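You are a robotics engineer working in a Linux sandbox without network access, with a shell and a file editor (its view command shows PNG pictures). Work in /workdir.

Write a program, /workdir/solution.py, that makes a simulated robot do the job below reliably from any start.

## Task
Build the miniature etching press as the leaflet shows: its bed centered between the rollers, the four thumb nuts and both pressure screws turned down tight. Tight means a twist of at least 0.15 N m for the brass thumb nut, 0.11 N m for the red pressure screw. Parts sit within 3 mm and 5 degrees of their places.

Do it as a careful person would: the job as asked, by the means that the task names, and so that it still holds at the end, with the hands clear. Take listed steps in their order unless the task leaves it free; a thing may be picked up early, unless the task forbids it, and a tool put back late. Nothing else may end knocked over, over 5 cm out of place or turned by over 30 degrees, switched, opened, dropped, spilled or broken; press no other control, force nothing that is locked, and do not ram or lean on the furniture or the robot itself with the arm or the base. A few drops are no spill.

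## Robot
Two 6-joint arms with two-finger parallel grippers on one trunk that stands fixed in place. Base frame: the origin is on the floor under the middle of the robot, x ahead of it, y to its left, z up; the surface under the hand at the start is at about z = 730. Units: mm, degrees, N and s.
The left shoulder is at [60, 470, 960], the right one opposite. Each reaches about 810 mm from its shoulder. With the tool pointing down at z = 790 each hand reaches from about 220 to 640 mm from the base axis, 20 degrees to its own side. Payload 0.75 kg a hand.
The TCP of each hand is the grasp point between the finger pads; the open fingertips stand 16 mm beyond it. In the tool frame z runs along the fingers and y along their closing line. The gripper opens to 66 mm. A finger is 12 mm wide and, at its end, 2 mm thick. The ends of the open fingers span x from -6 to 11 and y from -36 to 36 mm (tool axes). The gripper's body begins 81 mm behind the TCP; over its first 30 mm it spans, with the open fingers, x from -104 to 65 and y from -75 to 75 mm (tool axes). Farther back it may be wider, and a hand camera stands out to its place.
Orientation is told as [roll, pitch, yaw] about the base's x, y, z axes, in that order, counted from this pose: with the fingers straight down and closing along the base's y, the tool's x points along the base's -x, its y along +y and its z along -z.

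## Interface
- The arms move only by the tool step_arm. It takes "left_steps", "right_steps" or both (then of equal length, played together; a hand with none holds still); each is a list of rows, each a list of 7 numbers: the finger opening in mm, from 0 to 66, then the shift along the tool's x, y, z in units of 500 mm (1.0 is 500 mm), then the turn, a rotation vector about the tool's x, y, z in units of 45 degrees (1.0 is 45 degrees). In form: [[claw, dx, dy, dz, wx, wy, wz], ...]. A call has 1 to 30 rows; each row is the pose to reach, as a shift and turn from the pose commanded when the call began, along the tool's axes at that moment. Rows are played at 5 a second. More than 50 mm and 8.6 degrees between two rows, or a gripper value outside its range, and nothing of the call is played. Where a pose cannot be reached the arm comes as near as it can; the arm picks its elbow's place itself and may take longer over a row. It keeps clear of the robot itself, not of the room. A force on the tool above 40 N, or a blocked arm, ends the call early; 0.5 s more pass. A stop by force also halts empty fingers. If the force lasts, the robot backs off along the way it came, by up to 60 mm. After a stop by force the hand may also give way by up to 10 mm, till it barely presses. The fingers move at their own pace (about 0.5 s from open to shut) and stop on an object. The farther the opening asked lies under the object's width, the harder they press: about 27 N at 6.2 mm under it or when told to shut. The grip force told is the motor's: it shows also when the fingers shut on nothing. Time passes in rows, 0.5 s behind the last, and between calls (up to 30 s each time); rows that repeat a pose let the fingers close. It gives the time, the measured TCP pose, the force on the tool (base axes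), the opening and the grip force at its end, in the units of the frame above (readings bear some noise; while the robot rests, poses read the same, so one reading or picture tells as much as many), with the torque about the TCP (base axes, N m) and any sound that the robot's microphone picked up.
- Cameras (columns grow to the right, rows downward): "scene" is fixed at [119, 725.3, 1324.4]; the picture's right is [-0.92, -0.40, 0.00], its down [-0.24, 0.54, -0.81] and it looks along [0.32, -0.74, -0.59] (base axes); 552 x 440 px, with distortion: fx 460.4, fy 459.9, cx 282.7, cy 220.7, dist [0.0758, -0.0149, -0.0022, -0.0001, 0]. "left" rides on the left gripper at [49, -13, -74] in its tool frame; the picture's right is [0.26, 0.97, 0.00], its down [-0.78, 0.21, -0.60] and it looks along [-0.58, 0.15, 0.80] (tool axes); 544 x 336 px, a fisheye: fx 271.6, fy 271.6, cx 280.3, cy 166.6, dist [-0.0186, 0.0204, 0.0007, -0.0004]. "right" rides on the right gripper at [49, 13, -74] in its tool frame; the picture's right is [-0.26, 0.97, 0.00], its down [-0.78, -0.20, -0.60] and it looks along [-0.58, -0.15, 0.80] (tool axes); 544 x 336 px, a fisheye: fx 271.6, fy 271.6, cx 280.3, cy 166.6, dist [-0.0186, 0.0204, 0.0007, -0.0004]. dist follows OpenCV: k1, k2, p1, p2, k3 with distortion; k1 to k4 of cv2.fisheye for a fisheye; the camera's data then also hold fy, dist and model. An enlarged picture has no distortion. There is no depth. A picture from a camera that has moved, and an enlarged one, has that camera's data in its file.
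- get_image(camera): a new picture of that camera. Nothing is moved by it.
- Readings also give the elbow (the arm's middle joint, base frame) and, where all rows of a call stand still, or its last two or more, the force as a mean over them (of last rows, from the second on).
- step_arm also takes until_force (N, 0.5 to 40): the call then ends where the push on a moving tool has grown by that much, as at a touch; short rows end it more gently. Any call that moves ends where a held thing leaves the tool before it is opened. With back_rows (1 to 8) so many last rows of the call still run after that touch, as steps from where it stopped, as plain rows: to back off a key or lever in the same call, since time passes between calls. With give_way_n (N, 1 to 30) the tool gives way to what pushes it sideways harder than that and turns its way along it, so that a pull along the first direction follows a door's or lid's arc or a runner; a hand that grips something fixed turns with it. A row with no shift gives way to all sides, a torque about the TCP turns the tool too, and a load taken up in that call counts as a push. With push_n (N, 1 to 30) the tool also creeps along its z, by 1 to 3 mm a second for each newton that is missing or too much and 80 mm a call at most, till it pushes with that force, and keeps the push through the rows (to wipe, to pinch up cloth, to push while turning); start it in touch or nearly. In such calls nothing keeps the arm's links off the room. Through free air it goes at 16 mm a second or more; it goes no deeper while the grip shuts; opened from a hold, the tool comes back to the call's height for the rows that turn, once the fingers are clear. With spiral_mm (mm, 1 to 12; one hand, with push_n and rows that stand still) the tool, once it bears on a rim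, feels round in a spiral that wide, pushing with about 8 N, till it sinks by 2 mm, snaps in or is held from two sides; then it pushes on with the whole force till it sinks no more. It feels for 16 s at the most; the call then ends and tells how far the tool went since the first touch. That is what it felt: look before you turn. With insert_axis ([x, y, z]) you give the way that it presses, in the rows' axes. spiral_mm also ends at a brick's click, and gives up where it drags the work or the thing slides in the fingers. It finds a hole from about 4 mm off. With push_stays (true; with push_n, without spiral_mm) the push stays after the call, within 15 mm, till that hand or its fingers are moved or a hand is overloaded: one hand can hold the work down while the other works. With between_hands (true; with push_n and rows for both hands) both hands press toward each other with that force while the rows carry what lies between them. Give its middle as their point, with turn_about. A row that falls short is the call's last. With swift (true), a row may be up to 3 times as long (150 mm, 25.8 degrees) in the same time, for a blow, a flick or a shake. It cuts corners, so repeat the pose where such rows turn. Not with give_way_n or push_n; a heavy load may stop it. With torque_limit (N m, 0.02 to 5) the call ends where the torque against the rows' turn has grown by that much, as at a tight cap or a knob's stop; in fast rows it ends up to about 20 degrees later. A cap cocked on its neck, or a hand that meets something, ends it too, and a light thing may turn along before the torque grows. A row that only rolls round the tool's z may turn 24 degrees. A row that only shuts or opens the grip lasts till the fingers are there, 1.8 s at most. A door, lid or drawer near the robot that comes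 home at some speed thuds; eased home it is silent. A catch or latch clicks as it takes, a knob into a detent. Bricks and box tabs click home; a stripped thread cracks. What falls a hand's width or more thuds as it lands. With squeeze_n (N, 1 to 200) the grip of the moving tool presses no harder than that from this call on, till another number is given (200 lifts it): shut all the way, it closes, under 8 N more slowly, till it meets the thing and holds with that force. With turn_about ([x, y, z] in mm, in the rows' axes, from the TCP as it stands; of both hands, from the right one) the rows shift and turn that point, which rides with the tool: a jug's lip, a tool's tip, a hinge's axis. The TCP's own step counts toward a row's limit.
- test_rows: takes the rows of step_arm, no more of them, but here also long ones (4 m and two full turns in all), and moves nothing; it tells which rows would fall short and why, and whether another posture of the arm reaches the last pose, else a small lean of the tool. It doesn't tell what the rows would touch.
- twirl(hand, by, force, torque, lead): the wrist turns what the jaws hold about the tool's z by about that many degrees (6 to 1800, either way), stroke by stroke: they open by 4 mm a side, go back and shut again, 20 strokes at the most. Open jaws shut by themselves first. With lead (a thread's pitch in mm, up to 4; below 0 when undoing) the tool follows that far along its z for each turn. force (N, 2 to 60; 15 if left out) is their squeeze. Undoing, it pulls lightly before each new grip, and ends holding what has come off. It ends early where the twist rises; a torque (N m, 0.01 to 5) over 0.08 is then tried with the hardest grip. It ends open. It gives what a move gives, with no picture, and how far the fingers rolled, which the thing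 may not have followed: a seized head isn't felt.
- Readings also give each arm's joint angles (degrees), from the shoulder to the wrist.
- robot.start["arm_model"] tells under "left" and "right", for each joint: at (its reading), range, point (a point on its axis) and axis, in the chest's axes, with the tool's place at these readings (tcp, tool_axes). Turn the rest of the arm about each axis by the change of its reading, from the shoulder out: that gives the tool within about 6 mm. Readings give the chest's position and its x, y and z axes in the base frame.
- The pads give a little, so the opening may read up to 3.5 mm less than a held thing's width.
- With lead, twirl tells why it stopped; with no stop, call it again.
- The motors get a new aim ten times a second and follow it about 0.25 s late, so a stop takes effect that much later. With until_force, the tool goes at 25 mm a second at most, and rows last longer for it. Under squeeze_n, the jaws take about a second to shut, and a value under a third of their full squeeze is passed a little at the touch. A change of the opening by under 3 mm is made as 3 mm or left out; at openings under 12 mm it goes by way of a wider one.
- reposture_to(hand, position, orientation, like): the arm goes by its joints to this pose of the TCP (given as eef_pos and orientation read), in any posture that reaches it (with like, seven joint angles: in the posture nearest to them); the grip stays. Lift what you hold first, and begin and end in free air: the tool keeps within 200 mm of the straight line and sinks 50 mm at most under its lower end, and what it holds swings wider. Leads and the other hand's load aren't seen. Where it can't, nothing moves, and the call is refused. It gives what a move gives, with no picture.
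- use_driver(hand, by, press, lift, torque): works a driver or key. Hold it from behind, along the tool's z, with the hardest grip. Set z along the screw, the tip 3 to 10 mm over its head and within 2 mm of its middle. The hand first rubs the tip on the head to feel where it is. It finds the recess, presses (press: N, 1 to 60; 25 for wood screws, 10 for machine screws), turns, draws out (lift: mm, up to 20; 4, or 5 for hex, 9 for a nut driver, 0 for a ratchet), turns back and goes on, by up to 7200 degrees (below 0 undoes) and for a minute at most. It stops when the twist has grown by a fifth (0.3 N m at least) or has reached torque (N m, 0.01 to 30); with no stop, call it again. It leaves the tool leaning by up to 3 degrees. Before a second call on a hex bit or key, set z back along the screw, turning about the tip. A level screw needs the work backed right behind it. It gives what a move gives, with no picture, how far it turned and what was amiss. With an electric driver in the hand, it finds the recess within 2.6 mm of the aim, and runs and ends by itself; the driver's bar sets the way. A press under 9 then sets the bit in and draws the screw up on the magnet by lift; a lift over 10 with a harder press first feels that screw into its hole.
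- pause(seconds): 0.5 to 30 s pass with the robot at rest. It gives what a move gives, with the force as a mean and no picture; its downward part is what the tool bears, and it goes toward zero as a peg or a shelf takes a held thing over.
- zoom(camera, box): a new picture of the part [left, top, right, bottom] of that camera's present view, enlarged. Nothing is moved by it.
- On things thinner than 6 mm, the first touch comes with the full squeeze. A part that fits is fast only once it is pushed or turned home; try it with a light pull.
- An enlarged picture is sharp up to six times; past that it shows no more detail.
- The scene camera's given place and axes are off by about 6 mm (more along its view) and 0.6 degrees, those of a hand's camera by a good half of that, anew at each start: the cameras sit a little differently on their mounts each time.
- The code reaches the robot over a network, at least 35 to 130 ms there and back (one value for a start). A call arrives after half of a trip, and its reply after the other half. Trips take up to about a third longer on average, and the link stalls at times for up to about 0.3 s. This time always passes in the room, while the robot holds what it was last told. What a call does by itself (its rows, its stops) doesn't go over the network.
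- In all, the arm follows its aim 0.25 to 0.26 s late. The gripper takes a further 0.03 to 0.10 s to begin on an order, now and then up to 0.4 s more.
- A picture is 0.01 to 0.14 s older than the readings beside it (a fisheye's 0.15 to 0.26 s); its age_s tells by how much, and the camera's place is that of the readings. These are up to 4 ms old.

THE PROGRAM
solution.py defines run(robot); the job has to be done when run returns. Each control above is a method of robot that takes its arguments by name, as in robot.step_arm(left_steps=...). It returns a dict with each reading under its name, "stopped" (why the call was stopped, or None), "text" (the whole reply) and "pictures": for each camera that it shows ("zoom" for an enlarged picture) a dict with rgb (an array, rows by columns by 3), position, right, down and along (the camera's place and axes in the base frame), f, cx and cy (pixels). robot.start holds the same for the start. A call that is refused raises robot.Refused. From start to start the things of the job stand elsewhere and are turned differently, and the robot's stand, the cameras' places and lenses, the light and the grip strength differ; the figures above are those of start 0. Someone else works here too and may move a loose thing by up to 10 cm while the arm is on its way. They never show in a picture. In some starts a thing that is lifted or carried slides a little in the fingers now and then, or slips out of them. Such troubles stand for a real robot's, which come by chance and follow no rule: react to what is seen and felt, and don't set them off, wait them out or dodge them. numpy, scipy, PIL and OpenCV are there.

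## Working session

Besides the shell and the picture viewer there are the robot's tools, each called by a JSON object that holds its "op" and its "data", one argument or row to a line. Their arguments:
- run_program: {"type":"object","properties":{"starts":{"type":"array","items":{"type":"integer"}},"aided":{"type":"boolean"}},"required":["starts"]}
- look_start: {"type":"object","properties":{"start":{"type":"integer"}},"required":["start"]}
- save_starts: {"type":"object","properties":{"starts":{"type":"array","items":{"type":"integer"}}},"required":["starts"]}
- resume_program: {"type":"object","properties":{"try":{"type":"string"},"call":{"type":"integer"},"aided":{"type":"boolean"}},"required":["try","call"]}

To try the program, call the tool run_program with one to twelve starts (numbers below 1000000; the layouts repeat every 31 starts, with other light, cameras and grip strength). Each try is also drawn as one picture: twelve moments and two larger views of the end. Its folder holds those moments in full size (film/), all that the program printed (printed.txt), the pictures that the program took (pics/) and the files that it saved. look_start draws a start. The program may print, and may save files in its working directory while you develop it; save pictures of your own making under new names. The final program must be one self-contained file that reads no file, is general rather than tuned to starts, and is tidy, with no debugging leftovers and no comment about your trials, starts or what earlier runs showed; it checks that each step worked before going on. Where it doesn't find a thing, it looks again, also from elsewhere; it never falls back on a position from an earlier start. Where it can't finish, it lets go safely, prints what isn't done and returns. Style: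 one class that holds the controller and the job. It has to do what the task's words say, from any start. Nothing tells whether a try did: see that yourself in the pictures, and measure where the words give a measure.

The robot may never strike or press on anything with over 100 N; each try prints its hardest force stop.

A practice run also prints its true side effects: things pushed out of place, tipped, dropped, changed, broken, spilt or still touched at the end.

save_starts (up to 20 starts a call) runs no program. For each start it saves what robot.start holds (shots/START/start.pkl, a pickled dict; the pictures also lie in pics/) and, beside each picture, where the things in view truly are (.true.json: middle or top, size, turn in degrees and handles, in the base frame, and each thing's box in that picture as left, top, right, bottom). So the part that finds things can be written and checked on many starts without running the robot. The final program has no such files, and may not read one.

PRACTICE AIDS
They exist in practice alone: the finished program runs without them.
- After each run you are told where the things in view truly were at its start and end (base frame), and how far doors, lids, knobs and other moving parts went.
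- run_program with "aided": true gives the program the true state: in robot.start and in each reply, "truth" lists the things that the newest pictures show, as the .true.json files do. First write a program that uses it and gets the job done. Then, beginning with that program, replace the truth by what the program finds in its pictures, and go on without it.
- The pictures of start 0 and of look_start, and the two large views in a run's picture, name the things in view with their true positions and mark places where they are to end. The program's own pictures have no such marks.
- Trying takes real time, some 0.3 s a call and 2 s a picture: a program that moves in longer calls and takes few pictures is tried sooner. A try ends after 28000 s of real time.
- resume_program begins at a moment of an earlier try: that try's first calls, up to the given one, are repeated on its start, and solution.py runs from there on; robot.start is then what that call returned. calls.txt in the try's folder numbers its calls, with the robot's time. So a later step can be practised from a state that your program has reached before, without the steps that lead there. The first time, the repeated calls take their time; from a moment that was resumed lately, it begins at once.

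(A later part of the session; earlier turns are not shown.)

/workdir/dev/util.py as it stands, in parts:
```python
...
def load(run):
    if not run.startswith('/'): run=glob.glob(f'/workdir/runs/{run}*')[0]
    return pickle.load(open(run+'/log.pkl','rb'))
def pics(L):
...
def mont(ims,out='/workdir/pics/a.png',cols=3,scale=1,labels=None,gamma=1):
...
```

View /workdir/pics/a.png

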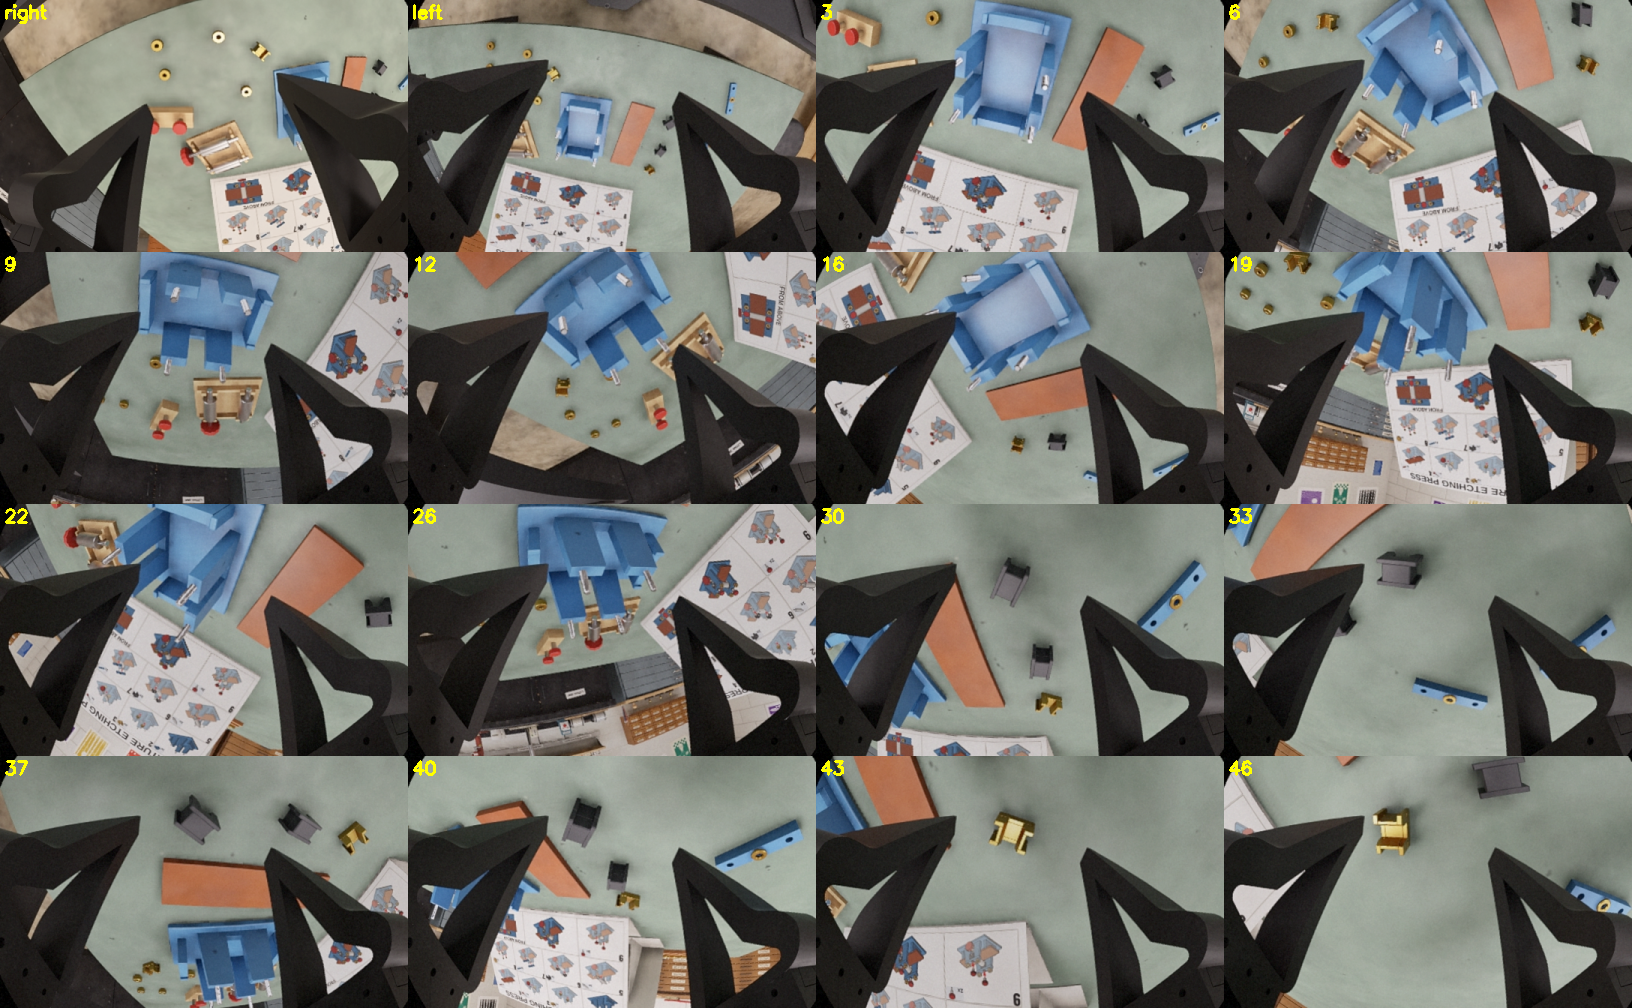

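```bash
cd /workdir; python3 -c "
import json
for s in range(20):
    d={}
    for c in ('scene','left','right'):
        for t in json.load(open(f'shots/{s}/pics/000_{c}.true.json'))['things']:
            d[(t['name'],tuple(t['centre']))]=t
    ab={'handwheel roller':'HW','miniature press bed':'BED','plain steel roller':'PR','brass lower bearing':'LB','black upper bearing':'UB','press bridge':'BR','brass thumb nut':'N','red pressure screw':'S','screw block':'blk'}
    out=[]
    for (n,c),t in sorted(d.items()):
        out.append('%s(%d,%d%s)'%(ab.get(n,n.replace(' ','')[-6:]),c[0],c[1],'' if ab.get(n) in('N','S') else ',%d'%t['yaw']))
    print(s,' '.join(out))
" 2>&1 | cut -c1-420
```

```text
0 UB(461,235,49) UB(547,237,-111) LB(387,-50,-52) LB(623,229,142) N(333,-214) N(347,-114) N(387,-219) N(458,-87) HW(567,-182,-78) BED(525,153,-96) PR(631,-158,-78) BR(367,377,-75) BR(509,373,41) S(467,-270) S(482,-220) blk(475,-245,-107)
1 UB(406,282,-50) UB(739,252,33) LB(387,208,127) LB(529,379,-123) N(371,-202) N(388,-21) N(429,-98) N(503,-137) HW(582,-178,-82) BED(537,205,-84) sframe(515,30,-90) PR(648,-158,-82) BR(560,136,-88) BR(659,422,-19) S(485,-294) S(490,-243)
2 UB(582,249,-118) UB(637,230,53) LB(308,102,-155) LB(427,202,143) N(272,-365) N(321,-177) N(346,-307) N(346,-254) HW(479,-266,-80) BED(483,119,-97) sframe(465,-70,-90) PR(544,-244,-80) BR(310,-46,-52) BR(511,324,50) S(522,-380) S(528,-432)
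3 UB(363,18,-45) UB(486,189,-148) LB(339,243,71) LB(425,84,142) N(368,-335) N(378,-430) N(492,-292) N(518,-334) HW(587,-328,-85) BED(570,10,-83) PR(654,-312,-85) BR(406,170,113) BR(627,130,7) S(483,-482) S(492,-431) blk(488,-456,-99)
4 UB(268,374,120) UB(525,357,113) LB(368,325,-176) LB(563,248,159) N(209,-239) N(227,-67) N(258,-143) N(312,-106) HW(406,-129,-123) BED(385,214,-59) PR(469,-157,-123) BR(229,309,101) BR(562,87,-3) S(433,-349) S(458,-303) errest(441,-137,-123)
5 UB(268,264,30) UB(315,191,168) LB(320,248,-75) LB(716,293,-24) N(283,-79) N(324,-166) N(363,-53) N(366,-112) HW(513,-127,-85) BED(485,263,-87) PR(580,-111,-85) BR(462,406,-91) BR(573,346,120) S(426,-288) S(434,-236) blk(430,-262,-99)
6 UB(412,298,-156) UB(486,252,166) LB(341,293,-61) LB(643,247,33) N(315,-29) N(325,-183) N(387,-121) N(411,-297) HW(499,-160,-73) BED(516,176,-87) sframe(515,30,-90) PR(562,-131,-73) BR(311,165,37) BR(580,302,28) S(480,-271) S(487,-323)
7 UB(680,246,-134) UB(708,188,70) LB(426,87,95) LB(595,275,38) N(338,-112) N(418,-242) N(440,-123) N(483,-180) HW(572,-225,-90) BED(525,167,-93) sframe(515,-20,-90) PR(640,-215,-90) BR(334,172,-29) BR(521,353,-176) S(492,-306) S(494,-358)
8 UB(324,269,-85) UB(533,-29,-113) LB(324,129,-28) LB(617,170,59) N(301,-67) N(392,-210) N(436,-44) N(448,-142) HW(524,-133,-88) BED(466,239,-93) PR(591,-120,-88) BR(318,46,176) BR(426,364,-91) S(467,-263) S(493,-308) blk(480,-285,-60)
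9 UB(355,284,112) UB(675,348,135) LB(482,-65,-39) LB(510,390,-86) N(320,-57) N(386,-283) N(397,-149) N(444,-134) HW(575,-199,-95) BED(503,173,-84) sframe(515,30,-90) PR(644,-195,-95) BR(354,102,-171) BR(564,312,-85) S(497,-254) S(508,-169)
10 UB(350,118,113) UB(661,258,45) LB(309,-88,-121) LB(397,311,174) N(299,-271) N(303,-169) N(349,-250) N(417,-241) HW(500,-240,-99) BED(507,84,-81) sframe(465,-70,-90) PR(569,-240,-99) BR(328,42,-149) BR(572,222,-87) S(428,-369) S(445,-418)
11 UB(349,-10,155) UB(381,-66,-31) LB(519,220,-112) LB(603,187,153) N(314,-201) N(331,-118) N(401,-158) N(417,-314) HW(486,-211,-65) BED(441,117,-77) PR(543,-173,-65) BR(334,307,28) BR(520,429,176) S(477,-398) S(502,-352) errest(511,-186,-65)
12 UB(450,285,51) UB(526,234,110) LB(238,-39,57) LB(271,84,-20) N(219,-87) N(284,-121) N(314,-246) N(371,-185) HW(445,-213,-106) BED(440,131,79) sframe(415,-20,-90) PR(513,-222,-106) BR(316,212,86) BR(655,303,73) S(451,-373) S(464,-424)
13 UB(447,375,12) UB(554,221,172) LB(374,266,42) LB(546,-9,-133) N(224,-71) N(236,-123) N(305,-124) N(366,-371) HW(459,-204,-81) BED(440,115,-90) PR(525,-183,-81) BR(270,90,87) BR(323,229,12) S(475,-340) S(506,-382) errest(490,-186,-81)
14 UB(234,18,-31) UB(244,203,-141) LB(562,-19,61) LB(720,297,130) N(222,-96) N(272,-37) N(293,-107) N(354,-193) HW(415,-108,-93) BED(449,260,-97) PR(484,-102,-93) BR(295,360,140) BR(429,444,-27) S(473,-230) S(495,-277) errest(449,-98,-93)
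15 UB(277,241,-57) UB(295,69,52) LB(414,399,-142) LB(688,289,81) N(263,4) N(364,-134) N(415,-181) N(420,-42) HW(503,-116,-78) BED(416,201,-88) sframe(465,80,-90) PR(567,-92,-78) BR(446,274,-74) BR(672,417,-94) S(530,-297) S(543,-246)
16 UB(443,132,-60) UB(638,311,-79) LB(361,-58,11) LB(442,264,7) N(318,-47) N(319,-191) N(389,-152) N(414,-208) HW(495,-195,-77) BED(563,165,33) PR(559,-170,-77) BR(385,-110,97) BR(490,380,67) S(475,-388) S(480,-336) blk(478,-362,-96)
17 UB(332,78,12) UB(594,2,168) LB(391,267,175) LB(658,261,102) N(270,-185) N(289,-74) N(361,-157) N(365,-249) HW(513,-171,-90) BED(535,159,-91) sframe(465,30,-90) PR(581,-161,-90) BR(346,354,-85) BR(528,291,85) S(440,-372) S(451,-321)
18 UB(275,174,-155) UB(416,485,173) LB(335,377,-129) LB(551,291,-5) N(215,-85) N(306,-47) N(345,-137) N(351,-201) HW(449,-106,-63) BED(414,252,-101) sframe(415,80,-90) PR(505,-66,-63) BR(439,373,-135) BR(621,395,-75) S(452,-254) S(464,-305)
19 UB(663,381,-59) UB(690,285,43) LB(550,417,-67) LB(607,326,-1) N(351,-220) N(351,88) N(372,-127) N(436,-18) HW(571,-124,-97) BED(510,218,-71) sframe(515,80,-90) PR(639,-122,-97) BR(354,158,137) BR(446,366,93) S(460,-170) S(466,-267)
```

```bash
cd /workdir
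python3 -c "
import sys; sys.path.insert(0,'dev')
from util import *
L=load('006');P=pics(L)
print([(k,p['cam'],p['rgb'].shape[0]) for k,p in P.items()][:60])
ks=[k for k in P][3:11]
mont([P[k]['rgb'] for k in ks],cols=4,scale=.75,labels=ks,gamma=.55)
"
```

```text
[('scene', 'scene', 440), ('right', 'right', 336), ('left', 'left', 336), (3, 'scene', 443), (4, 'scene', 443), (7, 'scene', 443), (8, 'scene', 443), (10, 'scene', 443), (11, 'scene', 443), (13, 'right', 544), (15, 'right', 544), (17, 'right', 544), (19, 'right', 544), (20, 'right', 336), (22, 'left', 544), (24, 'left', 544), (26, 'left', 544), (28, 'left', 544), (29, 'left', 336)]
```

View /workdir/pics/a.png

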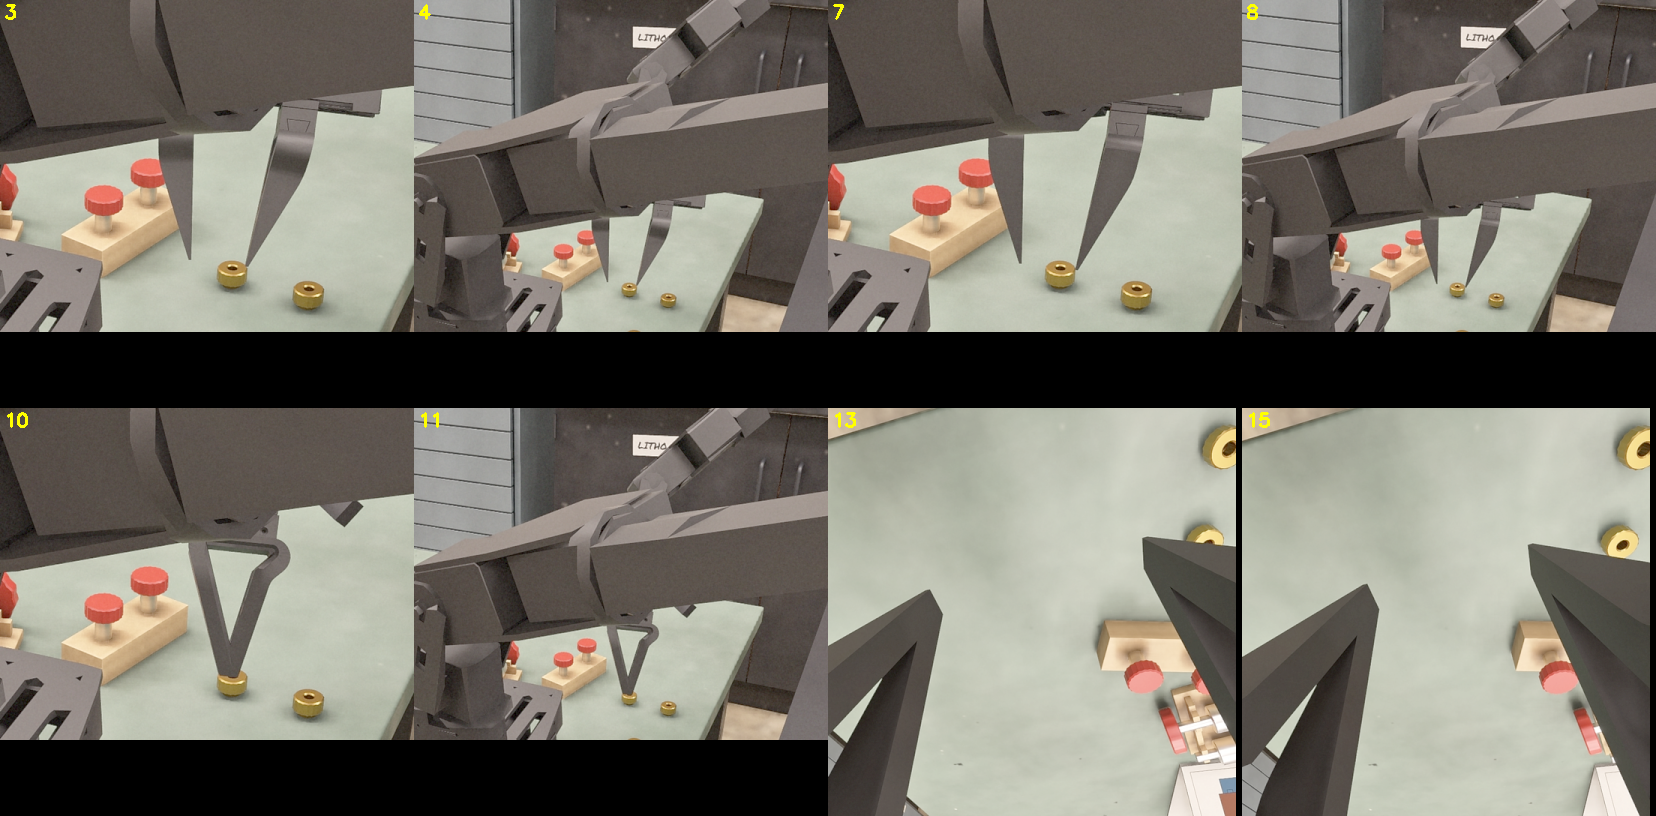

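```bash
cd /workdir; python3 -c "
import sys; sys.path.insert(0,'dev')
from util import *
L=load('005');P=pics(L)
ks=[k for k,p in P.items() if p['rgb'].shape[0]==544]
print(ks)
ks=[10,20,27,34,41,44,47,51,57,90,97,103]
ks=[k for k in ks if k in P]
mont([P[k]['rgb'] for k in ks],cols=4,scale=.75,labels=ks,gamma=.75)
"
```

```text
[4, 7, 10, 13, 17, 20, 23, 27, 31, 34, 38, 41, 44, 47, 51, 54, 57, 60, 64, 67, 72, 75, 78, 81, 84, 87, 90, 94, 97, 100, 103, 107, 110, 113, 116, 120, 123, 126, 129, 133, 136]
```

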